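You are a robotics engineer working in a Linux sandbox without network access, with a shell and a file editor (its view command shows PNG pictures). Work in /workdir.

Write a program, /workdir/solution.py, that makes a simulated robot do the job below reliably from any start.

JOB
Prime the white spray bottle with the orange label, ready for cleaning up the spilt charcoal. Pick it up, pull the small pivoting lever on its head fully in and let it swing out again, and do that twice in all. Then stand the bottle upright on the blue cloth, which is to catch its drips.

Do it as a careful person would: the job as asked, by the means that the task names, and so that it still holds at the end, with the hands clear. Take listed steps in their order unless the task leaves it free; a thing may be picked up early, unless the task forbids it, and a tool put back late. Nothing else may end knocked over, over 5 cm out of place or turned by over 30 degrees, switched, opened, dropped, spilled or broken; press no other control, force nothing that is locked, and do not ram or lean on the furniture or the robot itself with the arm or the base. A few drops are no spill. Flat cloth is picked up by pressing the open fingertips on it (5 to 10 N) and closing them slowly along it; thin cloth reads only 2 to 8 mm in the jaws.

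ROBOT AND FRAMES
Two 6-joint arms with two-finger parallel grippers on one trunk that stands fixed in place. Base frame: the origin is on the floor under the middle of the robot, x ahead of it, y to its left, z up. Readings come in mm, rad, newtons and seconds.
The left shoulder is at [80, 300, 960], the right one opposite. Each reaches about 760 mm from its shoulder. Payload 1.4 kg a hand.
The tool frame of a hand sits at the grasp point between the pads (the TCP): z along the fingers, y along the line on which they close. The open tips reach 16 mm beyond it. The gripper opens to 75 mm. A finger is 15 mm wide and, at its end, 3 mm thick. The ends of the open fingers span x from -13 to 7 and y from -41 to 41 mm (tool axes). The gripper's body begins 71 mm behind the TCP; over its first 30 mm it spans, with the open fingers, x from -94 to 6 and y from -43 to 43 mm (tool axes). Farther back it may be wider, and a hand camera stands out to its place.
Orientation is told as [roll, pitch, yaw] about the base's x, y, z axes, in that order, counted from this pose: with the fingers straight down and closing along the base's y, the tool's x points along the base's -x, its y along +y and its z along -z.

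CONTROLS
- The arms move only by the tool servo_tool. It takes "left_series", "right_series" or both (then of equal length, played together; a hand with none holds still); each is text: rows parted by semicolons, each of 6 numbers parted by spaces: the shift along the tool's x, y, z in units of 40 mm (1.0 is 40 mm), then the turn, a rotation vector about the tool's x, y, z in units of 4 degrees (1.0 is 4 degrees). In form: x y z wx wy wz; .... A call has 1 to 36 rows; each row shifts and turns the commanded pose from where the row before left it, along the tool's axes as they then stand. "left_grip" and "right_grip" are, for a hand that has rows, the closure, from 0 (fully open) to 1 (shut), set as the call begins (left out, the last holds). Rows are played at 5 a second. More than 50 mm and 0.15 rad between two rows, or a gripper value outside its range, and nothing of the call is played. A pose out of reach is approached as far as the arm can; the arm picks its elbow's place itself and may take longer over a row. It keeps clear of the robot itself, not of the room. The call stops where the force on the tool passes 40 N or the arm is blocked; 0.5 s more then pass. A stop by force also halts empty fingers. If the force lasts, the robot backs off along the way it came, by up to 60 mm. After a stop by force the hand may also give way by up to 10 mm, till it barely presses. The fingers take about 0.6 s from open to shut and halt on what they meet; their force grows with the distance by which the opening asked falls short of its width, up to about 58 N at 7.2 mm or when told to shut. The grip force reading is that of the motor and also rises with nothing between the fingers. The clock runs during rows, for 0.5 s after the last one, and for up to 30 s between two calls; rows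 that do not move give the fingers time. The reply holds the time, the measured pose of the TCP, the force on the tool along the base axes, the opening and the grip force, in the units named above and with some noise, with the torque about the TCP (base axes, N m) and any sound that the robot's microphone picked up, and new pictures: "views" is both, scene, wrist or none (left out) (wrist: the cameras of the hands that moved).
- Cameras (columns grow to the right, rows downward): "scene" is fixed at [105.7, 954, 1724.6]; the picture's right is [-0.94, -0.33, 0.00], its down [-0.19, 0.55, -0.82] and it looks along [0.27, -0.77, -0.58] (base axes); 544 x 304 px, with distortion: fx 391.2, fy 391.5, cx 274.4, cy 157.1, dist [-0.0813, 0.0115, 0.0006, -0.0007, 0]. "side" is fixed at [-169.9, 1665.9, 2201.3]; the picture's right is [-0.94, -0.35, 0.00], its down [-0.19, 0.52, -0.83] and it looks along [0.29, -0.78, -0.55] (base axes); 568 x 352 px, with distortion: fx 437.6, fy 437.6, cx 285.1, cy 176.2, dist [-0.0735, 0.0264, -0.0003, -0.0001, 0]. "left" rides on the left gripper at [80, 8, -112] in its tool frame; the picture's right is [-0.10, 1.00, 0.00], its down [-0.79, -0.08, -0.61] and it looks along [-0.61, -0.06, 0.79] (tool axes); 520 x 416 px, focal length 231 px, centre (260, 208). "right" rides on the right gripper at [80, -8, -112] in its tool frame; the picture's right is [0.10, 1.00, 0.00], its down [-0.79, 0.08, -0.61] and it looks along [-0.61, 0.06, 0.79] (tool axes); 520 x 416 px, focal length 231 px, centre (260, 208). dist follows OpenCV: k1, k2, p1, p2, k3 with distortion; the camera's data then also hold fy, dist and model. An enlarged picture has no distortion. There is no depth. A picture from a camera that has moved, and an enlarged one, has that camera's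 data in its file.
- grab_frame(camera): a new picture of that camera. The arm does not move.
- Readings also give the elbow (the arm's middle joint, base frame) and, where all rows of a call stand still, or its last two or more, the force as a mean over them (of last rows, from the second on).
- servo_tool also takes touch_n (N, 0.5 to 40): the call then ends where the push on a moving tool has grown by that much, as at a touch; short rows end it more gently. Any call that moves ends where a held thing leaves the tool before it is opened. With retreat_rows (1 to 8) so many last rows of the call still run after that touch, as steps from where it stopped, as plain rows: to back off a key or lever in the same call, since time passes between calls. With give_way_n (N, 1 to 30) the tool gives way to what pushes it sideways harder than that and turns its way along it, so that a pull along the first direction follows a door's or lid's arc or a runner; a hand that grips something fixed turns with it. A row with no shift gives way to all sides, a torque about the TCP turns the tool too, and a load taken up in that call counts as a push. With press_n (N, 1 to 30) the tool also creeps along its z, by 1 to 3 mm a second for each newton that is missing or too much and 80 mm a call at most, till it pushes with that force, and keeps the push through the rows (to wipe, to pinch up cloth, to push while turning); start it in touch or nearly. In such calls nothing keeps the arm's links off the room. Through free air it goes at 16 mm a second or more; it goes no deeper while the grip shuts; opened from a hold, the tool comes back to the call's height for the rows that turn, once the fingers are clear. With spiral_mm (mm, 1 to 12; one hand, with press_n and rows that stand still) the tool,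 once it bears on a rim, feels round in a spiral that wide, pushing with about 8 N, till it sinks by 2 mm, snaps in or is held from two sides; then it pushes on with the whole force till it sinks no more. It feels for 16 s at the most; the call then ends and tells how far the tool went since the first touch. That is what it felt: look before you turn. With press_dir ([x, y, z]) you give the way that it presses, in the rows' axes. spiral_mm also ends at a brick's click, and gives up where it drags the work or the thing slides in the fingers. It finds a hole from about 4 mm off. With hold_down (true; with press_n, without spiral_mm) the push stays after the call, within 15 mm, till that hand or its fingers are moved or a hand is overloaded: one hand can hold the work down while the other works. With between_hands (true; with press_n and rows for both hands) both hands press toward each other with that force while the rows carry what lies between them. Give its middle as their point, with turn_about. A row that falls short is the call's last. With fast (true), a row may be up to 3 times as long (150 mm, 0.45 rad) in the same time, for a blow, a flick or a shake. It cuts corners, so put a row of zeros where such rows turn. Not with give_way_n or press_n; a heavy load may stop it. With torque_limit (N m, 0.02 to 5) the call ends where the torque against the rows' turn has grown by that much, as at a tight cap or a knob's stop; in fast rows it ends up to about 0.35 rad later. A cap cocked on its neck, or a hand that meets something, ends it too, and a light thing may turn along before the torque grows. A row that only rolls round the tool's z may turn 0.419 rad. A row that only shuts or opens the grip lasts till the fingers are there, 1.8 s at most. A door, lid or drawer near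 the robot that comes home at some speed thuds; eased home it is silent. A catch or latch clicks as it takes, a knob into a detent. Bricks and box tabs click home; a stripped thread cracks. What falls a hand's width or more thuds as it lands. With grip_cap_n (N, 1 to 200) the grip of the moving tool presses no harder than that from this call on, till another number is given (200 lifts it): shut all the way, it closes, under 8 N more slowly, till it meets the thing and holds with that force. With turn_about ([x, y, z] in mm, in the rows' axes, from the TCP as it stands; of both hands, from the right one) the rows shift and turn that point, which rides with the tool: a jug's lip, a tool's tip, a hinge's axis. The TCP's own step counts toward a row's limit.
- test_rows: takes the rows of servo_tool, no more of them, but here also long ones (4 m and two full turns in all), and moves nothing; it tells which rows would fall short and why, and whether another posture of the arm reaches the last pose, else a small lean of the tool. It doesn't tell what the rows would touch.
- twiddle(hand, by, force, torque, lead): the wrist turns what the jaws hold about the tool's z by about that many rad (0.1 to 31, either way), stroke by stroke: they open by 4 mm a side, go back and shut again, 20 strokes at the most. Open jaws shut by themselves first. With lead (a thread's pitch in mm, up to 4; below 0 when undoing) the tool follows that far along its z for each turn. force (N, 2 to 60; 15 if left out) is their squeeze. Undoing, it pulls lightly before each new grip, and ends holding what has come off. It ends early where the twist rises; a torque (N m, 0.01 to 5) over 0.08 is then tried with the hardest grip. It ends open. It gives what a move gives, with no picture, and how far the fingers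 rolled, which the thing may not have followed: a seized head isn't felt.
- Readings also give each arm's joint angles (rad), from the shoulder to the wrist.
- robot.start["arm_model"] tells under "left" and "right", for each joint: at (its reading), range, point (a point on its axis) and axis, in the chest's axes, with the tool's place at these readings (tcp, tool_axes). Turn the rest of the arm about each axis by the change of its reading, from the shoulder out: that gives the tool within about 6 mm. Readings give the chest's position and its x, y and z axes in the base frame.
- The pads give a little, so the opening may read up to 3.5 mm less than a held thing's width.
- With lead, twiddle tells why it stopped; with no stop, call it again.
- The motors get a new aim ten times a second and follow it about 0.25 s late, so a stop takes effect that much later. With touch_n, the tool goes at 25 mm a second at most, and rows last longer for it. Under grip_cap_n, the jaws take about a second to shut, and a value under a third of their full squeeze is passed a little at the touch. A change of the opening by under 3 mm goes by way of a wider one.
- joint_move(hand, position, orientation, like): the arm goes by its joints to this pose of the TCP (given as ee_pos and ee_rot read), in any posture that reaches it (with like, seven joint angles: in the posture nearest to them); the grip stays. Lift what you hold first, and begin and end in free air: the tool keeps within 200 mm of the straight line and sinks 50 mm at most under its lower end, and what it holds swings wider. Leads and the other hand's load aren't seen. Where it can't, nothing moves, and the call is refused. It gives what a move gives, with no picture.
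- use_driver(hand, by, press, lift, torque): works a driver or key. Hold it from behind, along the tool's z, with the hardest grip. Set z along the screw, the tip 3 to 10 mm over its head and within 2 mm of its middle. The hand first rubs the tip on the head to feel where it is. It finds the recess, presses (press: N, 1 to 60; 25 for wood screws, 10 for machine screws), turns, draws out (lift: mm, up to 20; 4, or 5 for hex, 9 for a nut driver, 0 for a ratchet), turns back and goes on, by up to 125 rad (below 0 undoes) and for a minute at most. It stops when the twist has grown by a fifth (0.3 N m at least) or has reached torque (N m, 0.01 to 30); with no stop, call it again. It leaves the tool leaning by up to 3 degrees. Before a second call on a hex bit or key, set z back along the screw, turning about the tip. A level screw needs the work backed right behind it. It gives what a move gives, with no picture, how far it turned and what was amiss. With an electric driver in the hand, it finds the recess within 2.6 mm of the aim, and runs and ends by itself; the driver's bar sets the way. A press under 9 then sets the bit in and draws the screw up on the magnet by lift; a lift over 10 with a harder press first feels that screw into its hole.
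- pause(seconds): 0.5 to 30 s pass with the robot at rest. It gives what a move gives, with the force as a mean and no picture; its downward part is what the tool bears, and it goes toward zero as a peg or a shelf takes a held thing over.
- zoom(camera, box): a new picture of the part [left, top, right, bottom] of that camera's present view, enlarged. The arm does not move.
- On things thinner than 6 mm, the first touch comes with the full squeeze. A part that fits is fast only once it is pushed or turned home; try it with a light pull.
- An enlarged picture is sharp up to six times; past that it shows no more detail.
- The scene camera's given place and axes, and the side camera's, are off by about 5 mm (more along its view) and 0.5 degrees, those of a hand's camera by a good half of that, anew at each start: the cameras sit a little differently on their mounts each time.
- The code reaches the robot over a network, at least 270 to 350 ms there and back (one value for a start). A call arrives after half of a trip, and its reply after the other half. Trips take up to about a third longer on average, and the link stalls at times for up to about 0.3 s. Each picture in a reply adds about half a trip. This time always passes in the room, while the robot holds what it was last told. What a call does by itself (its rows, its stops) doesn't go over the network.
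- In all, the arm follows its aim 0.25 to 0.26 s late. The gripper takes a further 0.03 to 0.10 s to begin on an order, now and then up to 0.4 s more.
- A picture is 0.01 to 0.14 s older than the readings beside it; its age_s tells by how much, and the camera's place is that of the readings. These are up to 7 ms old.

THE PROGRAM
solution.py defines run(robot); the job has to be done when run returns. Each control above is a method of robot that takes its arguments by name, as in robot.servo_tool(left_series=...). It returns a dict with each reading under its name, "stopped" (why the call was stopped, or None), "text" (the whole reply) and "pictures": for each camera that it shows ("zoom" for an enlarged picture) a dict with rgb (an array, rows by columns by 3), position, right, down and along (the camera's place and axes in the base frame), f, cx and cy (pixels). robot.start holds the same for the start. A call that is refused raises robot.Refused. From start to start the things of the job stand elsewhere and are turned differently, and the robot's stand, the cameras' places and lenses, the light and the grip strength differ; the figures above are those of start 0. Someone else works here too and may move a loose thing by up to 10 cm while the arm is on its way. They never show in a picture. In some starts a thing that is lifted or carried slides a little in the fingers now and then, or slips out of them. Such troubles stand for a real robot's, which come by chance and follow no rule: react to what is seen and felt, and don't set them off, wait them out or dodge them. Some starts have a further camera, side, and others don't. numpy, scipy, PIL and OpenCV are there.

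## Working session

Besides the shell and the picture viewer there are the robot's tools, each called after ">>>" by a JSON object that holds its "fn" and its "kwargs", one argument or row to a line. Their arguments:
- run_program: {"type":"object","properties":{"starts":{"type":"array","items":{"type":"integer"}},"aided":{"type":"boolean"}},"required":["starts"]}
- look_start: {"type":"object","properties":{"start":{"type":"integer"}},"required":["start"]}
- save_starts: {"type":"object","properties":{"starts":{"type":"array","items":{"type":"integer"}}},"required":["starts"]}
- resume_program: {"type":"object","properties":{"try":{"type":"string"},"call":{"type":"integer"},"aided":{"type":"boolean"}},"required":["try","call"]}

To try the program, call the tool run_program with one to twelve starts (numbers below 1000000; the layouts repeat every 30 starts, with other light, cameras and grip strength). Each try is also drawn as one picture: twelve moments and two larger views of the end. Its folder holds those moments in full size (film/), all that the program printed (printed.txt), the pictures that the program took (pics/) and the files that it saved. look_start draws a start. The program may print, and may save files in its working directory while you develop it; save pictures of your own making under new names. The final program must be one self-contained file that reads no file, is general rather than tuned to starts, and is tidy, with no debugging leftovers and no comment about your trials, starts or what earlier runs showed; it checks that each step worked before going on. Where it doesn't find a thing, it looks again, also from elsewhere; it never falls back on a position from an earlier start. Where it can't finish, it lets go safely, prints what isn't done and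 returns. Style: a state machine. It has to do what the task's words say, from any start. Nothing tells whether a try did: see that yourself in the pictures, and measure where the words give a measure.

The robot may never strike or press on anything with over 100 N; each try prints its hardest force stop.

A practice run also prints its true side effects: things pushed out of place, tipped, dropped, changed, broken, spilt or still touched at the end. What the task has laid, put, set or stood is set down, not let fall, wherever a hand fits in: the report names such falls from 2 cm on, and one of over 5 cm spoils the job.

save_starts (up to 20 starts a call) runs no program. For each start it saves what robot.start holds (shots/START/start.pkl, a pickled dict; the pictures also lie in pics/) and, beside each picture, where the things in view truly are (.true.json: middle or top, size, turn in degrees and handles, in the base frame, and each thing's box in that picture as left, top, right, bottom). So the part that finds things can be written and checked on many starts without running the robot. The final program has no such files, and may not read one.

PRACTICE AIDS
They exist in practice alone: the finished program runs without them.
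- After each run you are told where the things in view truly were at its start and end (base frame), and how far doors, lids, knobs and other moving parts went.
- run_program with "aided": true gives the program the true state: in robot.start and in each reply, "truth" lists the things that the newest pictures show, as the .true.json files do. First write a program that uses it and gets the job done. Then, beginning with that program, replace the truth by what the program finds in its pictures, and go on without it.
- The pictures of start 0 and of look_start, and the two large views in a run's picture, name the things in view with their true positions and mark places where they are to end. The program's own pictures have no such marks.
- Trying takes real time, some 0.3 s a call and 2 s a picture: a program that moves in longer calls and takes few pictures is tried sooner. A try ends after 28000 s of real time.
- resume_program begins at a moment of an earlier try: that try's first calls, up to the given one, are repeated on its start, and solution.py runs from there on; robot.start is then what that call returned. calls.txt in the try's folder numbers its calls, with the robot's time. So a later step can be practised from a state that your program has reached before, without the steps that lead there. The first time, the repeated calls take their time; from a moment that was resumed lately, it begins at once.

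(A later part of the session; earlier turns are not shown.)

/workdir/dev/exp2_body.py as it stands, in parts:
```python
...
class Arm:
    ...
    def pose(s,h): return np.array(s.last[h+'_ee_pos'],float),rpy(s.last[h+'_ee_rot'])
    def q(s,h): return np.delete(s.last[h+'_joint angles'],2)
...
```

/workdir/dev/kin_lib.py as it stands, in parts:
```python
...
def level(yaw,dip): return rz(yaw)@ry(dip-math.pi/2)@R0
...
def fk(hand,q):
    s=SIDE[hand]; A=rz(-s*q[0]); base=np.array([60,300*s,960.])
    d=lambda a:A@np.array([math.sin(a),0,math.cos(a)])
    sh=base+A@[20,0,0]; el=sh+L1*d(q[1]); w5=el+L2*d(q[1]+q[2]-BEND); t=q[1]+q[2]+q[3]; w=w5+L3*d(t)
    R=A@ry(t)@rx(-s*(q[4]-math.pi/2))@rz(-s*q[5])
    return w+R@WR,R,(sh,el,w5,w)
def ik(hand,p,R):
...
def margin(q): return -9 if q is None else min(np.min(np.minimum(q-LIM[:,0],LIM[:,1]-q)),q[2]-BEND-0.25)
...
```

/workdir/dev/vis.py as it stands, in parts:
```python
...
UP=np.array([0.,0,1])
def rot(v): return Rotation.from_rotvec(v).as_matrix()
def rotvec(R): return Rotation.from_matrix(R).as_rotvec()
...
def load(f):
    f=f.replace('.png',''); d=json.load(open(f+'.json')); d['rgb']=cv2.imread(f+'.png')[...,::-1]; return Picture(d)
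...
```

```bash
cd /workdir; cat runs/006_start0/printed.txt | cut -c1-220; ls runs/006_start0 runs/006_start0/film; python3 -c "
import pickle
s=pickle.load(open('shots/0/start.pkl','rb'))
print(s['text'])
print(s['arm_model']['right'])
"
```

```text
sight  right 0.7 0.92 0.86 tcp in bottle [-127.5   -2.5  278.4] rot [-1.9 -1.5 -1.3]
sight  right 0.74 0.82 0.77 tcp in bottle [-53.4   2.6 261.8] rot [ 1.8 -5.1  1.5]
sight  right 0.73 0.67 0.57 tcp in bottle [  3.5   0.9 249.3] rot [-1.1  3.3 -0.3]
sight  right 0.73 0.66 0.78 tcp in bottle [  7.   -0.8 256.6] rot [-0.7  0.9  0.5]
open 23.8 58.0 [-5.1, -1.8, 0.4]
sight  right 0.72 0.61 0.61 tcp in bottle [  5.1  -0.3 256.6] rot [-1.1  2.6 -0.9]
[-5.0, -1.4, -9.8]
sight lifted right 0.66 0.65 0.64 tcp in bottle [  4.9  -1.2 256.6] rot [-0.6  1.  -0.2]
sight carried right 0.69 0.67 0.62 tcp in bottle [ 6.900e+00 -2.000e-01  2.573e+02] rot [ 1.  -1.1  0.2]
margin -0.06935609848870672
sight  left 0.29 0.68 0.67 tcp in bottle [ 12.5  89.5 222.6] rot [5.  4.8 1. ]
sight  left 0.33 0.62 0.74 tcp in bottle [ 11.9  44.2 206.3] rot [-0.8 -1.  -1.2]
sight  left 0.37 0.51 0.68 tcp in bottle [ 15.1  37.  202.3] rot [ 0.   0.2 -0.1]
sight  left 0.26 0.46 0.56 tcp in bottle [ 15.2   2.2 206.6] rot [ 0.6 -0.6 -0.3]
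sight  left 0.25 0.36 0.58 tcp in bottle [ 15.9   1.5 205.2] rot [ 0.  -0.3 -0.4]
66 66.1 0.1 [-1.4, 1.7, -0.1] [4.1, 1.9, -5.2] 23.8 None -0.0 []
62 62.9 3.9 [-0.7, 0.8, 0.5] [3.3, 2.2, -6.3] 23.8 None -0.0 []
58 62.3 5.1 [2.1, -0.7, 0.6] [2.2, 2.1, 1.5] 23.9 stopped in row 2 (left hand): the held thing left the tool; the commanded pose is now the measured one 0.2 []
54 55.0 9.0 [1.2, -0.9, 0.3] [0.5, -0.8, 0.5] 23.8 stopped in row 4 (left hand): the held thing left the tool; the commanded pose is now the measured one 13.3 []
50 51.9 10.7 [0.1, 0.1, 0.4] [0.5, 0.5, -0.2] 23.8 None 18.6 []
46 50.1 37.4 [0.4, 1.1, -0.6] [0.1, -0.3, -0.4] 23.8 None 20.0 []
0 49.7 56.0 [-1.8, -0.6, 0.7] [-0.7, 0.7, -0.2] 23.8 None 20.0 []
75 74.8 0.1 [-0.4, 0.1, 0.4] [-0.5, 0.7, 0.8] 23.8 None -0.0 []
0 48.9 57.5 [-1.0, 0.3, 0.5] [0.7, 0.6, 0.0] 23.8 None 20.0 []
75 74.8 0.1 [-0.6, 0.4, 0.1] [1.1, -0.1, -0.5] 23.8 None -0.0 []
sight after right 0.27 0.34 0.51 tcp in bottle [ 6.300e+00 -2.000e-01  2.573e+02] rot [ 1.7 -2.1  0.5]
[493.6, 2.1, 1164.2] [2.6, 1.5, 6.0] [-0.3, 0.42, -0.05]
[494.2, 2.7, 1163.7] [2.5, 1.8, 7.5] [-0.39, 0.56, -0.04]
[494.0, 3.9, 1162.7] [1.5, 0.2, 8.0] [-0.34, 0.6, 0.01]
[494.9, 3.5, 1162.3] [-0.9, 0.8, 7.3] [-0.3, 0.51, -0.05]
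[494.9, 3.8, 1161.5] [0.7, 0.8, 7.6] [-0.28, 0.46, -0.03]
[496.5, 4.3, 1160.8] [1.2, 2.2, 9.6] [-0.29, 0.53, -0.06]
[495.2, 4.8, 1160.1] [0.5, 0.8, 9.4] [-0.31, 0.54, -0.08]
[495.6, 5.1, 1159.5] [0.9, 0.0, 9.1] [-0.26, 0.52, -0.05]
runs/006_start0:
calls.txt
film
film.png
pics
printed.txt
solution.py

runs/006_start0/film:
00_0s.png
01_9s.png
02_24s.png
03_30s.png
04_37s.png
05_54s.png
06_59s.png
07_70s.png
08_76s.png
09_82s.png
10_93s.png
11_94s.png
clock: 0.0
left_ee_pos: [303.1, 300.0, 890.8]
left_ee_rot: [-0.009, 0.007, 0.0]
left_wrist_force: [-1.6, 0.1, 0.0]
left_torque: [-0.02, 0.03, 0.04]
left_opening: 75.3
left_gripper_force: 0.1
left_joint angles: [-0.005, 0.127, 0.0, 2.054, 0.967, 1.562, -0.005]
left_elbow: [114.4, 301.6, 1221.0]
right_ee_pos: [305.3, -301.9, 884.3]
right_ee_rot: [-0.005, 0.002, 0.002]
right_wrist_force: [0.0, -0.6, -0.2]
right_torque: [-0.02, -0.01, -0.02]
right_opening: 74.9
right_gripper_force: 0.1
right_joint angles: [-0.003, 0.14, 0.0, 2.066, 0.937, 1.576, -0.005]
right_elbow: [118.8, -299.2, 1219.8]
chest position: [-0.0, 0.1, 960.0]
chest axes: [[1.0, 0.0, 0.0], [0.0, 1.0, 0.0], [0.0, 0.0, 1.0]]
{'at': [-0.00401, 0.13875, 0.0, 2.06647, 0.93759, 1.57551, -0.00576], 'range': [[-2.58309, 3.01942], [-1.53589, 2.05949], [0.0, 0.0], [0.03491, 3.05433], [-1.53589, 1.53589], [0.03491, 3.10669], [-2.05949, 2.05949]], 'point': [[60.0, -300.0, -40.9], [80.0, -300.1, 0.0], [80.0, -300.1, 0.0], [116.5, -300.2, 261.5], [349.4, -301.1, 164.5], [388.8, -301.3, 90.5], [349.3, -301.3, 55.2]], 'axis': [[0.0, 0.0, 1.0], [0.004, 1.0, 0.0], [0.0, 0.0, 0.0], [0.004, 1.0, 0.0], [0.004, 1.0, 0.0], [-1.0, 0.004, 0.0014], [-0.0014, -0.0048, -1.0]], 'slides': [False, False, False, False, False, False, False], 'tcp': [305.1, -302.0, -75.7], 'tool_axes': [[-1.0, -0.0017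, 0.0014], [-0.0017, 1.0, -0.0048], [-0.0014, -0.0048, -1.0]]}
```

```bash
cd /workdir; cat > dev/exp5_body.py <<'EOF'
def run(robot):
    a=Arm(robot); h='right'; p0,Ra=a.pose(h); ax=np.cross([0,0,1],Ra[:,2]); ax/=np.linalg.norm(ax)
    cmd=[p0.copy(),Ra.copy()]
    def show(l):
        p,R=a.pose(h); r=a.last
        print(l,np.round(p-p0,0),'dip %.1f'%np.degrees(rotvec(R@Ra.T)@ax),'lead %.0f %.1f'%(np.linalg.norm(cmd[0]-p),np.degrees(np.linalg.norm(rotvec(cmd[1]@R.T)))),'dq',np.round(np.degrees(a.q(h)-ik(h,*cmd)),1),(r['stopped'] or '')[:50])
        if r['stopped']: cmd[:]=a.pose(h)
        return r['stopped']
    def mv(d,dp=0,dy=0,n=2,still=0,**k):
        rows=[]; d=np.array(d,float); w=ax*dp+UP*dy
        for i in range(n):
            R=cmd[1]; rows.append(np.r_[R.T@d/40,R.T@w/4]/n)
            cmd[0]=cmd[0]+d/n; cmd[1]=rot(np.radians(w/n))@R
        a.last=robot.servo_tool(right_series=';'.join([' '.join('%.5f'%v for v in row) for row in rows]+['0 0 0 0 0 0']*still),**k); return show((d.astype(int).tolist(),dp,dy))
    mv([0,0,80],-12,n=8); mv([0,0,60],0,n=6)
    mv([0,0,0],-3,n=6); mv([0,0,0],3,n=6); mv([0,0,0],-3,n=2);  mv([0,0,0],3,n=2)
    mv([0,0,0],0,15,n=6); mv([0,0,0],0,-15,n=3)
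    mv([0,100,0],n=5); mv([100,0,0],n=5); mv([50,0,0],n=5); mv([-150,0,0],n=5); mv([0,-100,0],n=3)
    mv([0,0,40],n=1); mv([0,0,-40],n=1)
    mv([0,0,-60],n=6); mv([0,0,-80],12,n=8)
    for k in range(8):
        if mv([0,0,-15],2.5,n=3): break
EOF
cat dev/kin_lib.py dev/vis.py dev/exp2_body.py dev/exp5_body.py > solution.py; sed -n 1,16p runs/008_start0/calls.txt | cut -c1-100
```

```text
1 1.7 s servo_tool
2 9.2 s servo_tool
3 11.2 s servo_tool
4 18.7 s servo_tool
5 23.8 s servo_tool
6 24.1 s grab_frame
7 25.9 s servo_tool
8 26.3 s grab_frame
9 27.8 s servo_tool
10 28.3 s grab_frame
11 29.7 s servo_tool
12 30.1 s grab_frame
13 32.6 s servo_tool
14 34.4 s servo_tool
15 36.1 s servo_tool
16 37.4 s servo_tool
```

>>> {"fn": "resume_program", "kwargs": {
  "try": "008_start0",
  "call": 13
}}

```text
start 0: the program crashed; ended at 50 s after 10 calls; force stops 0; side effects: spray tipped; picture: runs/009_start0/film.png
truly, at the start (base frame, mm): spray bottle middle [583.0, -126.0, 1045.0], turned -152.0 degrees; spray bottle trigger middle [616.0, -109.0, 1135.0], turned to -0.0 degrees (shut 0.0, open 20.0); face cloth middle [572.0, 78.0, 913.0], its own corners [[441.0, 199.0, 913.0], [449.0, -44.0, 914.0], [695.0, -37.0, 913.0], [687.0, 205.0, 914.0]], 100% lying open; pill box's Monday lid middle [422.0, 446.0, 784.0], turned to -0.0 degrees (shut 0.0, open 125.0); pill box's Tuesday lid middle [448.0, 445.0, 784.0], turned to -0.0 degrees (shut 0.0, open 125.0); pill box's Wednesday lid middle [474.0, 443.0, 784.0], turned to -0.0 degrees (shut 0.0, open 125.0); pill box's Thursday lid middle [500.0, 441.0, 784.0], turned to -0.0 degrees (shut 0.0, open 125.0); pill box middle [500.0, 442.0, 771.0], turned -4.0 degrees; pill box's Friday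 lid middle [526.0, 439.0, 784.0], turned to -0.0 degrees (shut 0.0, open 125.0); pill box's Saturday lid middle [552.0, 437.0, 784.0], turned to -0.0 degrees (shut 0.0, open 125.0); pill box's Sunday lid middle [578.0, 436.0, 784.0], turned to -0.0 degrees (shut 0.0, open 125.0); kitchen scale tare button middle [450.0, 581.0, 779.0], slid to -0.0 (shut 0.0, open 2.0); kitchen scale middle [540.0, 630.0, 769.0], turned -94.0 degrees
truly, at the end (base frame, mm): spray bottle middle [497.0, -305.0, 937.0], turned 33.0 degrees; spray bottle trigger middle [515.0, -400.0, 935.0], turned to -0.0 degrees (shut 0.0, open 20.0); face cloth middle [572.0, 78.0, 913.0], its own corners [[441.0, 199.0, 913.0], [449.0, -44.0, 914.0], [695.0, -37.0, 913.0], [687.0, 205.0, 914.0]], 100% lying open; tumbler middle [770.0, -20.0, 956.0], turned -90.0 degrees; pill box's Monday lid middle [422.0, 446.0, 784.0], turned to -0.0 degrees (shut 0.0, open 125.0); pill box's Tuesday lid middle [448.0, 445.0, 784.0], turned to -0.0 degrees (shut 0.0, open 125.0)
truly, parts that move: spray bottle trigger turns from 0 (shut) to 20 (open) degrees: -0 at the start, -0 to -0 on the way, -0 at the end; pill box's Monday lid turns from 0 (shut) to 125 (open) degrees: -0 at the start, -0 to -0 on the way, -0 at the end; pill box's Tuesday lid turns from 0 (shut) to 125 (open) degrees: -0 at the start, -0 to -0 on the way, -0 at the end; pill box's Wednesday lid turns from 0 (shut) to 125 (open) degrees: -0 at the start, -0 to -0 on the way, -0 at the end; pill box's Thursday lid turns from 0 (shut) to 125 (open) degrees: -0 at the start, -0 to -0 on the way, -0 at the end; pill box's Friday lid turns from 0 (shut) to 125 (open) degrees: -0 at the start, -0 to -0 on the way, -0 at the end; pill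 box's Saturday lid turns from 0 (shut) to 125 (open) degrees: -0 at the start, -0 to -0 on the way, -0 at the end; pill box's Sunday lid turns from 0 (shut) to 125 (open) degrees: -0 at the start, -0 to -0 on the way, -0 at the end
([0, 0, 80], -12, 0) [ 3. -0.  4.] dip 1.0 lead 77 13.2 dq [-0.1  2.2  2.2  9.   0.2 -0.8] 
([0, 0, 60], 0, 0) [  7.   1. 124.] dip -9.5 lead 17 2.5 dq [-0.1  1.4 -0.7  2.   0.2 -0.5] 
([0, 0, 0], -3, 0) [  7.   2. 126.] dip -9.7 lead 16 5.3 dq [ 0.1  2.8 -5.6  8.4  0.1 -1.2] stopped in row 1 (right hand): the held thing left
([0, 0, 0], 3, 0) [  5.   1. 129.] dip -7.4 lead 4 0.7 dq [ 0.1 -0.7  0.8 -0.8  0.1  0.4] 
([0, 0, 0], -3, 0) [ 11.   1. 119.] dip -8.9 lead 7 0.8 dq [-0.1  0.7 -0.3  0.5  0.  -0.3] 
([0, 0, 0], 3, 0) [  4.   2. 129.] dip -7.6 lead 4 0.9 dq [ 0.1 -0.9  1.2 -1.2  0.1  0.4] 
([0, 0, 0], 0, 15) [  4.   2. 128.] dip -7.0 lead 4 0.6 dq [ 0.3 -0.8  0.6 -0.2  0.6 -0.3] 
([0, 0, 0], 0, -15) [ 11.   1. 120.] dip -6.3 lead 6 0.6 dq [-0.2  0.6 -0.1 -0.1 -0.3  0.3] 
([0, 100, 0], 0, 0) [  4. 100. 129.] dip -7.2 lead 5 0.6 dq [-0.2 -1.3  1.7 -1.  -0.4  0.4] 
Traceback (most recent call last):
  File "solution.py", line 258, in run
    mv([0,100,0],n=5); mv([100,0,0],n=5); mv([50,0,0],n=5); mv([-150,0,0],n=5); mv([0,-100,0],n=3)
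                       ~~^^^^^^^^^^^^^^^
  File "solution.py", line 254, in mv
    a.last=robot.servo_tool(right_series=';'.join([' '.join('%.5f'%v for v in row) for row in rows]+['0 0 0 0 0 0']*still),**k); return show((d.astype(int).tolist(),dp,dy))
                                                                                                                                        ~~~~^^^^^^^^^^^^^^^^^^^^^^^^^^^^^^^^
  File "solution.py", line 246, in show
    print(l,np.round(p-p0,0),'dip %.1f'%np.degrees(rotvec(R@Ra.T)@ax),'lead %.0f %.1f'%(np.linalg.norm(cmd[0]-p),np.degrees(np.linalg.norm(rotvec(cmd[1]@R.T)))),'dq',np.round(np.degrees(a.q(h)-ik(h,*cmd)),1),(r['stopped'] or '')[:50])
                                                                                                                                                                                          ~~~~~~^~~~~~~~~~~
TypeError: unsupported operand type(s) for -: 'float' and 'NoneType'
```

View /workdir/runs/009_start0/film.png

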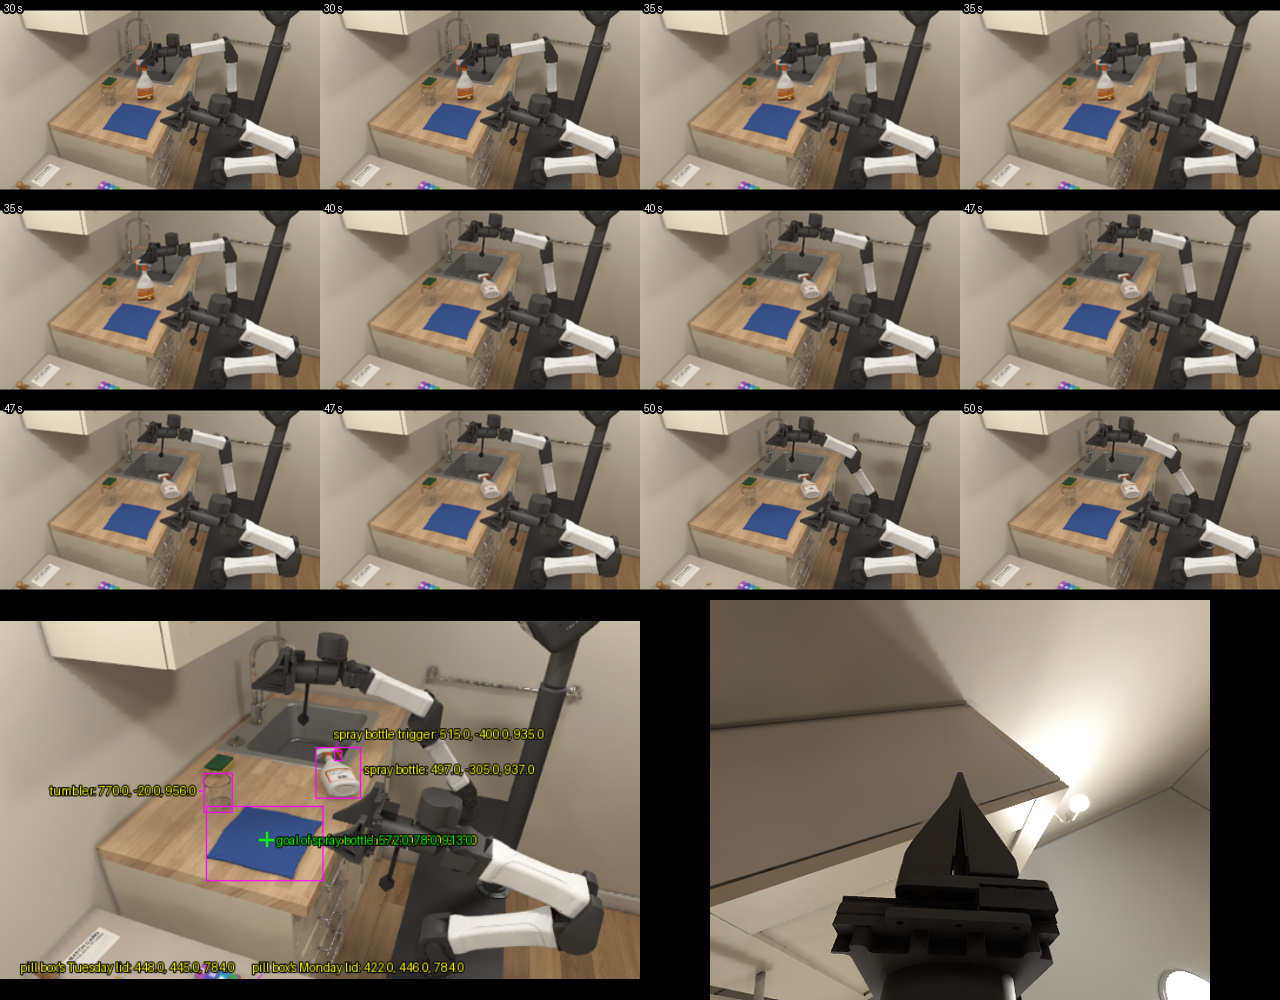

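```bash
cd /workdir; ls runs/009_start0 runs/009_start0/film; cat runs/009_start0/calls.txt | tail -12
```

```text
runs/009_start0:
calls.txt
film
film.png
printed.txt
solution.py

runs/009_start0/film:
00_30s.png
01_30s.png
02_35s.png
03_35s.png
04_35s.png
05_40s.png
06_40s.png
07_47s.png
08_47s.png
09_47s.png
10_50s.png
11_50s.png
12 30.1 s grab_frame
13 32.6 s servo_tool
14 35.2 s servo_tool
15 37.3 s servo_tool
16 38.3 s servo_tool
17 40.4 s servo_tool
18 41.7 s servo_tool
19 43.1 s servo_tool
20 45.2 s servo_tool
21 46.7 s servo_tool
22 48.6 s servo_tool
23 49.9 s servo_tool
```

```bash
cd /workdir; python3 - <<'EOF'
s=open('dev/exp5_body.py').read()
s=s.replace("'dq',np.round(np.degrees(a.q(h)-ik(h,*cmd)),1),","'dq',np.round(np.degrees(a.q(h)-ik(h,*cmd)),1) if ik(h,*cmd) is not None else None,r['right_opening'],r['right_gripper_force'],[l for l in r['text'].split('\\n') if 'sound' in l],")
s=s.replace("        if r['stopped']: cmd[:]=a.pose(h)\n","        if r['right_opening']<10: raise SystemExit\n        if r['stopped']: cmd[:]=a.pose(h)\n")
s=s.replace("mv([100,0,0],n=5); mv([50,0,0],n=5); mv([-150,0,0],n=5);","mv([50,0,0],n=5); mv([-50,0,0],n=5);")
open('dev/exp5_body.py','w').write(s)
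EOF
cat dev/kin_lib.py dev/vis.py dev/exp2_body.py dev/exp5_body.py > solution.py
```

```text
(no output)
```

>>> {"fn": "resume_program", "kwargs": {
  "try": "008_start0",
  "call": 13
}}

```text
start 0: the program ran to its end; ended at 74 s after 23 calls; force stops 0; side effects: spray is still touched; picture: runs/010_start0/film.png
truly, at the start (base frame, mm): spray bottle middle [583.0, -126.0, 1045.0], turned -152.0 degrees; spray bottle trigger middle [616.0, -109.0, 1135.0], turned to -0.0 degrees (shut 0.0, open 20.0); face cloth middle [572.0, 78.0, 913.0], its own corners [[441.0, 199.0, 913.0], [449.0, -44.0, 914.0], [695.0, -37.0, 913.0], [687.0, 205.0, 914.0]], 100% lying open; pill box's Monday lid middle [422.0, 446.0, 784.0], turned to -0.0 degrees (shut 0.0, open 125.0); pill box's Tuesday lid middle [448.0, 445.0, 784.0], turned to -0.0 degrees (shut 0.0, open 125.0); pill box's Wednesday lid middle [474.0, 443.0, 784.0], turned to -0.0 degrees (shut 0.0, open 125.0); pill box's Thursday lid middle [500.0, 441.0, 784.0], turned to -0.0 degrees (shut 0.0, open 125.0); pill box middle [500.0, 442.0, 771.0], turned -4.0 degrees; pill box's Friday lid middle [526.0, 439.0, 784.0], turned to -0.0 degrees (shut 0.0, open 125.0); pill box's Saturday lid middle [552.0, 437.0, 784.0], turned to -0.0 degrees (shut 0.0, open 125.0); pill box's Sunday lid middle [578.0, 436.0, 784.0], turned to -0.0 degrees (shut 0.0, open 125.0); kitchen scale tare button middle [450.0, 581.0, 779.0], slid to -0.0 (shut 0.0, open 2.0); kitchen scale middle [540.0, 630.0, 769.0], turned -94.0 degrees
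truly, at the end (base frame, mm): spray bottle middle [600.0, -106.0, 1047.0], turned -152.0 degrees; spray bottle trigger middle [637.0, -86.0, 1135.0], turned to -0.0 degrees (shut 0.0, open 20.0); face cloth middle [572.0, 79.0, 913.0], its own corners [[441.0, 199.0, 913.0], [450.0, -44.0, 914.0], [694.0, -37.0, 913.0], [687.0, 205.0, 914.0]], 100% lying open; tumbler middle [770.0, -20.0, 956.0], turned -90.0 degrees; sponge middle [880.0, -210.0, 926.0]; top sink unit drawer middle [626.0, 2.0, 779.0], slid to 0.0 (shut 0.0, open 475.0); pill box's Monday lid middle [422.0, 446.0, 784.0], turned to -0.0 degrees (shut 0.0, open 125.0); pill box's Tuesday lid middle [448.0, 445.0, 784.0], turned to -0.0 degrees (shut 0.0, open 125.0)
truly, parts that move: spray bottle trigger turns from 0 (shut) to 20 (open) degrees: -0 at the start, -0 to -0 on the way, -0 at the end; pill box's Monday lid turns from 0 (shut) to 125 (open) degrees: -0 at the start, -0 to -0 on the way, -0 at the end; pill box's Tuesday lid turns from 0 (shut) to 125 (open) degrees: -0 at the start, -0 to -0 on the way, -0 at the end; pill box's Wednesday lid turns from 0 (shut) to 125 (open) degrees: -0 at the start, -0 to -0 on the way, -0 at the end; pill box's Thursday lid turns from 0 (shut) to 125 (open) degrees: -0 at the start, -0 to -0 on the way, -0 at the end; pill box's Friday lid turns from 0 (shut) to 125 (open) degrees: -0 at the start, -0 to -0 on the way, -0 at the end; pill box's Saturday lid turns from 0 (shut) to 125 (open) degrees: -0 at the start, -0 to -0 on the way, -0 at the end; pill box's Sunday lid turns from 0 (shut) to 125 (open) degrees: -0 at the start, -0 to -0 on the way, -0 at the end
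.0 lead 77 13.2 dq [-0.1  2.2  2.2  9.   0.2 -0.8] 24.0 58.2 [] 
([0, 0, 60], 0, 0) [ 9.  2. 53.] dip 2.4 lead 87 14.6 dq [ 0.1  2.7  2.5  9.4  0.2 -0.8] 24.0 58.6 [] 
([0, 0, 0], -3, 0) [15.  3. 44.] dip 0.9 lead 97 16.2 dq [-0.   3.9  1.6 10.9  0.3 -0.7] 24.0 57.9 [] 
([0, 0, 0], 3, 0) [10.  2. 52.] dip 2.8 lead 89 15.1 dq [ 0.1  3.   2.1  9.9  0.2 -0.3] 24.0 58.4 [] 
([0, 0, 0], -3, 0) [10.  3.  3.] dip 9.0 lead 137 24.4 dq [ 0.2  5.2  1.7 17.6  0.2 -1.3] 23.5 58.6 [] stopped in row 2 (right hand): the arm was blocked
([0, 0, 0], 3, 0) [12.  3.  3.] dip 10.8 lead 3 1.3 dq [ 0.1 -0.5  1.9 -2.7  0.2  0.4] 23.9 58.1 [] 
([0, 0, 0], 0, 15) [12.  4.  3.] dip 11.5 lead 3 1.3 dq [ 0.1 -0.5  1.7 -2.6  0.4  1.4] 23.9 57.8 [] 
([0, 0, 0], 0, -15) [16.  2.  3.] dip 10.8 lead 6 1.3 dq [-0.3  0.5  0.3 -2.1 -0.1 -0. ] 23.9 58.3 [] 
([0, 100, 0], 0, 0) [14. 98.  4.] dip 11.7 lead 6 2.6 dq [-0.1  0.1 -0.  -0.4  0.9 -2.3] 23.9 57.9 [] 
([50, 0, 0], 0, 0) [ 38. 104. -26.] dip 17.0 lead 36 5.3 dq None 23.9 58.3 [] 
([-50, 0, 0], 0, 0) [  2. 101.  32.] dip 4.6 lead 30 7.9 dq [  1.   -6.7  10.2 -11.    2.5  -1.9] 23.9 57.8 [] 
([0, -100, 0], 0, 0) [-7.  5.  3.] dip 10.2 lead 17 1.9 dq [ 0.9 -5.4  9.  -5.6  1.3  1.1] 23.9 58.3 [] 
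([0, 0, 40], 0, 0) [-18.   1.   9.] dip 16.2 lead 44 4.3 dq [ 0.9 -8.  16.2 -4.   1.3  0.4] 23.9 57.8 [] 
([0, 0, -40], 0, 0) [-10.   4.   3.] dip 10.8 lead 19 1.3 dq [ 0.9 -5.6  8.7 -4.5  1.3  0.7] 23.5 58.2 [] 
([0, 0, -60], 0, 0) [ 1.  7. -0.] dip 1.3 lead 57 10.9 dq [ 0.9 -5.6  4.2 -9.6  1.3  0.7] 23.7 58.0 [] 
([0, 0, -80], 12, 0) [18. 16. -0.] dip 0.2 lead 137 24.0 dq [  0.7  -8.4   1.1 -16.9  -0.3   1.9] 23.7 58.4 [] stopped in row 8 (right hand): the arm was blocked
([0, 0, -15], 2.5, 0) [18. 15. -1.] dip 0.4 lead 15 2.3 dq [-0.1 -0.7 -0.4 -1.4 -0.   0.4] 23.7 57.8 [] 
([0, 0, -15], 2.5, 0) [17. 16. -1.] dip 0.6 lead 29 4.7 dq [-0.1 -1.3 -0.5 -3.  -0.1  0.8] 23.7 57.9 [] 
([0, 0, -15], 2.5, 0) [18. 18. -2.] dip 0.7 lead 44 7.0 dq [ 0.  -2.1 -0.8 -4.3 -0.2  0.8] 23.7 58.3 [] 
([0, 0, -15], 2.5, 0) [18. 19. -2.] dip 1.1 lead 58 9.1 dq [ 0.1 -2.7 -1.4 -5.2 -0.4  1.2] 23.7 58.2 [] 
([0, 0, -15], 2.5, 0) [19. 20. -3.] dip 1.4 lead 73 11.4 dq [ 0.1 -3.5 -1.6 -6.4 -0.5  1.4] 23.7 57.6 [] 
([0, 0, -15], 2.5, 0) [21. 20. -3.] dip 1.9 lead 88 13.4 dq [ 0.1 -4.  -2.4 -7.1 -0.9  1.6] 23.7 57.6 [] 
([0, 0, -15], 2.5, 0) [23. 22.  0.] dip 1.2 lead 106 16.5 dq [-0.  -4.9 -2.4 -9.3 -1.2  2.3] 23.7 58.0 [] stopped in row 3 (right hand): the arm was blocked
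```

```bash
cd /workdir; cat > dev/exp6_body.py <<'EOF'
GIVE=np.array([0,0.098,0.08,0.70,0.70,0.70])/1000
def sag(h,q,at):
    z=lambda q:(lambda p,R,_:(p+R@at)[2])(*fk(h,q))
    return GIVE*np.array([(z(q)-z(q+d*1e-4))/1e-4 for d in np.eye(6)])
def run(robot):
    a=Arm(robot); h='right'; p0,Ra=a.pose(h); at=Ra.T@[0,0,-170.]
    st={'aim':(p0,Ra),'goal':(p0,Ra),'load':0}
    def go(p,R,load,n,label=''):
        pa,Rb=st['goal']; rv=rotvec(Rb.T@R); poses=[st['aim']]
        for i in range(1,n+1):
            t=i/n; q=ik(h,pa+(p-pa)*t,Rb@rot(rv*t)); poses.append(fk(h,q-(st['load']+(load-st['load'])*t)*sag(h,q,at))[:2])
        rows=[np.r_[A.T@(b-a_)/40,np.degrees(rotvec(A.T@B))/4] for (a_,A),(b,B) in zip(poses,poses[1:])]
        a.last=r=robot.servo_tool(right_series=';'.join(' '.join('%.5f'%v for v in row) for row in rows))
        st.update(aim=poses[-1],goal=(p,R),load=load); mp,mR=a.pose(h)
        print(label,'r %.0f'%np.hypot(*(p-[60,-300,0])[:2]),'err',np.round(mp-p),np.round(np.degrees(rotvec(mR@R.T)),1),'lead %.0f %.1f'%(np.linalg.norm(poses[-1][0]-mp),np.degrees(np.linalg.norm(rotvec(poses[-1][1]@mR.T)))),'dq',np.round(np.degrees(a.q(h)-ik(h,*poses[-1])),1),'ff',np.round(np.degrees(sag(h,q,at)),1)[1:4],r['right_opening'],(r['stopped'] or '')[:50])
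        if r['stopped'] or r['right_opening']<10: raise SystemExit
    d=Ra[:,2]*[1,1,0]; d/=np.linalg.norm(d)
    go(p0,Ra,1,8); go(p0+[0,0,30],Ra,1,5)
    R=level(math.atan2(d[1],d[0]),0)
    go(p0+[0,0,30]-d*60,R,1,6); go(p0+[0,0,30],R,1,6)
    for k in range(1,9):
        if margin(ik(h,p0+[0,0,30]+d*k*20,R))<0: break
        go(p0+[0,0,30]+d*k*20,R,1,3)
    p=st['goal'][0]
    go(p+[0,0,-10],R,1,3); go(p,R,1,3); go(p,R,1,3)
    for l in (1.05,1.1,1.15): go(p,R,l,3)
EOF
cat dev/kin_lib.py dev/vis.py dev/exp2_body.py dev/exp6_body.py > solution.py
```

```text
(no output)
```

>>> {"fn": "resume_program", "kwargs": {
  "try": "008_start0",
  "call": 13
}}

```text
start 0: the program ran to its end; ended at 39 s after 3 calls; force stops 0; side effects: none; picture: runs/011_start0/film.png
truly, at the start (base frame, mm): spray bottle middle [583.0, -126.0, 1045.0], turned -152.0 degrees; spray bottle trigger middle [616.0, -109.0, 1135.0], turned to -0.0 degrees (shut 0.0, open 20.0); face cloth middle [572.0, 78.0, 913.0], its own corners [[441.0, 199.0, 913.0], [449.0, -44.0, 914.0], [695.0, -37.0, 913.0], [687.0, 205.0, 914.0]], 100% lying open; pill box's Monday lid middle [422.0, 446.0, 784.0], turned to -0.0 degrees (shut 0.0, open 125.0); pill box's Tuesday lid middle [448.0, 445.0, 784.0], turned to -0.0 degrees (shut 0.0, open 125.0); pill box's Wednesday lid middle [474.0, 443.0, 784.0], turned to -0.0 degrees (shut 0.0, open 125.0); pill box's Thursday lid middle [500.0, 441.0, 784.0], turned to -0.0 degrees (shut 0.0, open 125.0); pill box middle [500.0, 442.0, 771.0], turned -4.0 degrees; pill box's Friday lid middle [526.0, 439.0, 784.0], turned to -0.0 degrees (shut 0.0, open 125.0); pill box's Saturday lid middle [552.0, 437.0, 784.0], turned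 to -0.0 degrees (shut 0.0, open 125.0); pill box's Sunday lid middle [578.0, 436.0, 784.0], turned to -0.0 degrees (shut 0.0, open 125.0); kitchen scale tare button middle [450.0, 581.0, 779.0], slid to -0.0 (shut 0.0, open 2.0); kitchen scale middle [540.0, 630.0, 769.0], turned -94.0 degrees
truly, at the end (base frame, mm): spray bottle middle [553.0, -128.0, 1045.0], turned -152.0 degrees; spray bottle trigger middle [585.0, -110.0, 1135.0], turned to -0.0 degrees (shut 0.0, open 20.0); face cloth middle [572.0, 78.0, 913.0], its own corners [[441.0, 199.0, 913.0], [449.0, -44.0, 914.0], [695.0, -37.0, 913.0], [687.0, 205.0, 914.0]], 100% lying open; pill box's Monday lid middle [422.0, 446.0, 784.0], turned to -0.0 degrees (shut 0.0, open 125.0); tumbler middle [770.0, -20.0, 956.0], turned -90.0 degrees; pill box's Tuesday lid middle [448.0, 445.0, 784.0], turned to -0.0 degrees (shut 0.0, open 125.0)
truly, parts that move: spray bottle trigger turns from 0 (shut) to 20 (open) degrees: -0 at the start, -0 to -0 on the way, -0 at the end; pill box's Monday lid turns from 0 (shut) to 125 (open) degrees: -0 at the start, -0 to -0 on the way, -0 at the end; pill box's Tuesday lid turns from 0 (shut) to 125 (open) degrees: -0 at the start, -0 to -0 on the way, -0 at the end; pill box's Wednesday lid turns from 0 (shut) to 125 (open) degrees: -0 at the start, -0 to -0 on the way, -0 at the end; pill box's Thursday lid turns from 0 (shut) to 125 (open) degrees: -0 at the start, -0 to -0 on the way, -0 at the end; pill box's Friday lid turns from 0 (shut) to 125 (open) degrees: -0 at the start, -0 to -0 on the way, -0 at the end; pill box's Saturday lid turns from 0 (shut) to 125 (open) degrees: -0 at the start, -0 to -0 on the way, -0 at the end; pill box's Sunday lid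 turns from 0 (shut) to 125 (open) degrees: -0 at the start, -0 to -0 on the way, -0 at the end
 r 567 err [0. 0. 3.] [ 0.1 -0.5 -0.2] lead 84 14.1 dq [ 0.   2.8  2.3  8.9  0.3 -0. ] ff [3.1 2.2 9.3] 24.0 
 r 567 err [-2. -0. -3.] [-0.2  0.7 -0.2] lead 89 15.3 dq [ 0.1  2.7  2.5 10.1  0.4 -0. ] ff [3.1 2.2 9.3] 24.0 
 r 508 err [-5.  1. 79.] [  3.  -13.9  -0.2] lead 8 0.8 dq [ 0.4  1.2 -0.8  0.4  0.5 -0.5] ff [2.8 2.3 9.9] 0.0
```

>>> {"fn": "resume_program", "kwargs": {
  "try": "008_start0",
  "call": 13
}}

```text
start 0: the program ran to its end; ended at 39 s after 3 calls; force stops 0; side effects: none; picture: runs/012_start0/film.png
truly, at the start (base frame, mm): spray bottle middle [583.0, -126.0, 1045.0], turned -152.0 degrees; spray bottle trigger middle [616.0, -109.0, 1135.0], turned to -0.0 degrees (shut 0.0, open 20.0); face cloth middle [572.0, 78.0, 913.0], its own corners [[441.0, 199.0, 913.0], [449.0, -44.0, 914.0], [695.0, -37.0, 913.0], [687.0, 205.0, 914.0]], 100% lying open; pill box's Monday lid middle [422.0, 446.0, 784.0], turned to -0.0 degrees (shut 0.0, open 125.0); pill box's Tuesday lid middle [448.0, 445.0, 784.0], turned to -0.0 degrees (shut 0.0, open 125.0); pill box's Wednesday lid middle [474.0, 443.0, 784.0], turned to -0.0 degrees (shut 0.0, open 125.0); pill box's Thursday lid middle [500.0, 441.0, 784.0], turned to -0.0 degrees (shut 0.0, open 125.0); pill box middle [500.0, 442.0, 771.0], turned -4.0 degrees; pill box's Friday lid middle [526.0, 439.0, 784.0], turned to -0.0 degrees (shut 0.0, open 125.0); pill box's Saturday lid middle [552.0, 437.0, 784.0], turned to -0.0 degrees (shut 0.0, open 125.0); pill box's Sunday lid middle [578.0, 436.0, 784.0], turned to -0.0 degrees (shut 0.0, open 125.0); kitchen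 scale tare button middle [450.0, 581.0, 779.0], slid to -0.0 (shut 0.0, open 2.0); kitchen scale middle [540.0, 630.0, 769.0], turned -94.0 degrees
truly, at the end (base frame, mm): spray bottle middle [552.0, -128.0, 1045.0], turned -152.0 degrees; spray bottle trigger middle [585.0, -111.0, 1135.0], turned to -0.0 degrees (shut 0.0, open 20.0); face cloth middle [572.0, 78.0, 913.0], its own corners [[441.0, 199.0, 913.0], [449.0, -44.0, 914.0], [695.0, -37.0, 913.0], [687.0, 205.0, 914.0]], 100% lying open; pill box's Monday lid middle [422.0, 446.0, 784.0], turned to -0.0 degrees (shut 0.0, open 125.0); tumbler middle [770.0, -20.0, 956.0], turned -90.0 degrees; pill box's Tuesday lid middle [448.0, 445.0, 784.0], turned to -0.0 degrees (shut 0.0, open 125.0)
truly, parts that move: spray bottle trigger turns from 0 (shut) to 20 (open) degrees: -0 at the start, -0 to -0 on the way, -0 at the end; pill box's Monday lid turns from 0 (shut) to 125 (open) degrees: -0 at the start, -0 to -0 on the way, -0 at the end; pill box's Tuesday lid turns from 0 (shut) to 125 (open) degrees: -0 at the start, -0 to -0 on the way, -0 at the end; pill box's Wednesday lid turns from 0 (shut) to 125 (open) degrees: -0 at the start, -0 to -0 on the way, -0 at the end; pill box's Thursday lid turns from 0 (shut) to 125 (open) degrees: -0 at the start, -0 to -0 on the way, -0 at the end; pill box's Friday lid turns from 0 (shut) to 125 (open) degrees: -0 at the start, -0 to -0 on the way, -0 at the end; pill box's Saturday lid turns from 0 (shut) to 125 (open) degrees: -0 at the start, -0 to -0 on the way, -0 at the end; pill box's Sunday lid turns from 0 (shut) to 125 (open) degrees: -0 at the start, -0 to -0 on the way, -0 at the end
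 r 567 err [0. 0. 3.] [ 0.1 -0.5 -0.2] lead 84 14.1 dq [ 0.   2.8  2.3  8.9  0.3 -0. ] ff [3.1 2.2 9.3] 24.0 
 r 567 err [-2. -0. -2.] [-0.2  0.7 -0.2] lead 89 15.3 dq [ 0.1  2.7  2.5 10.1  0.4 -0. ] ff [3.1 2.2 9.3] 24.0 
 r 508 err [-7.  1. 80.] [  3.1 -14.1  -0.2] lead 6 0.6 dq [ 0.4  0.9 -0.6  0.3  0.7 -0.5] ff [2.8 2.3 9.9] 0.0
```

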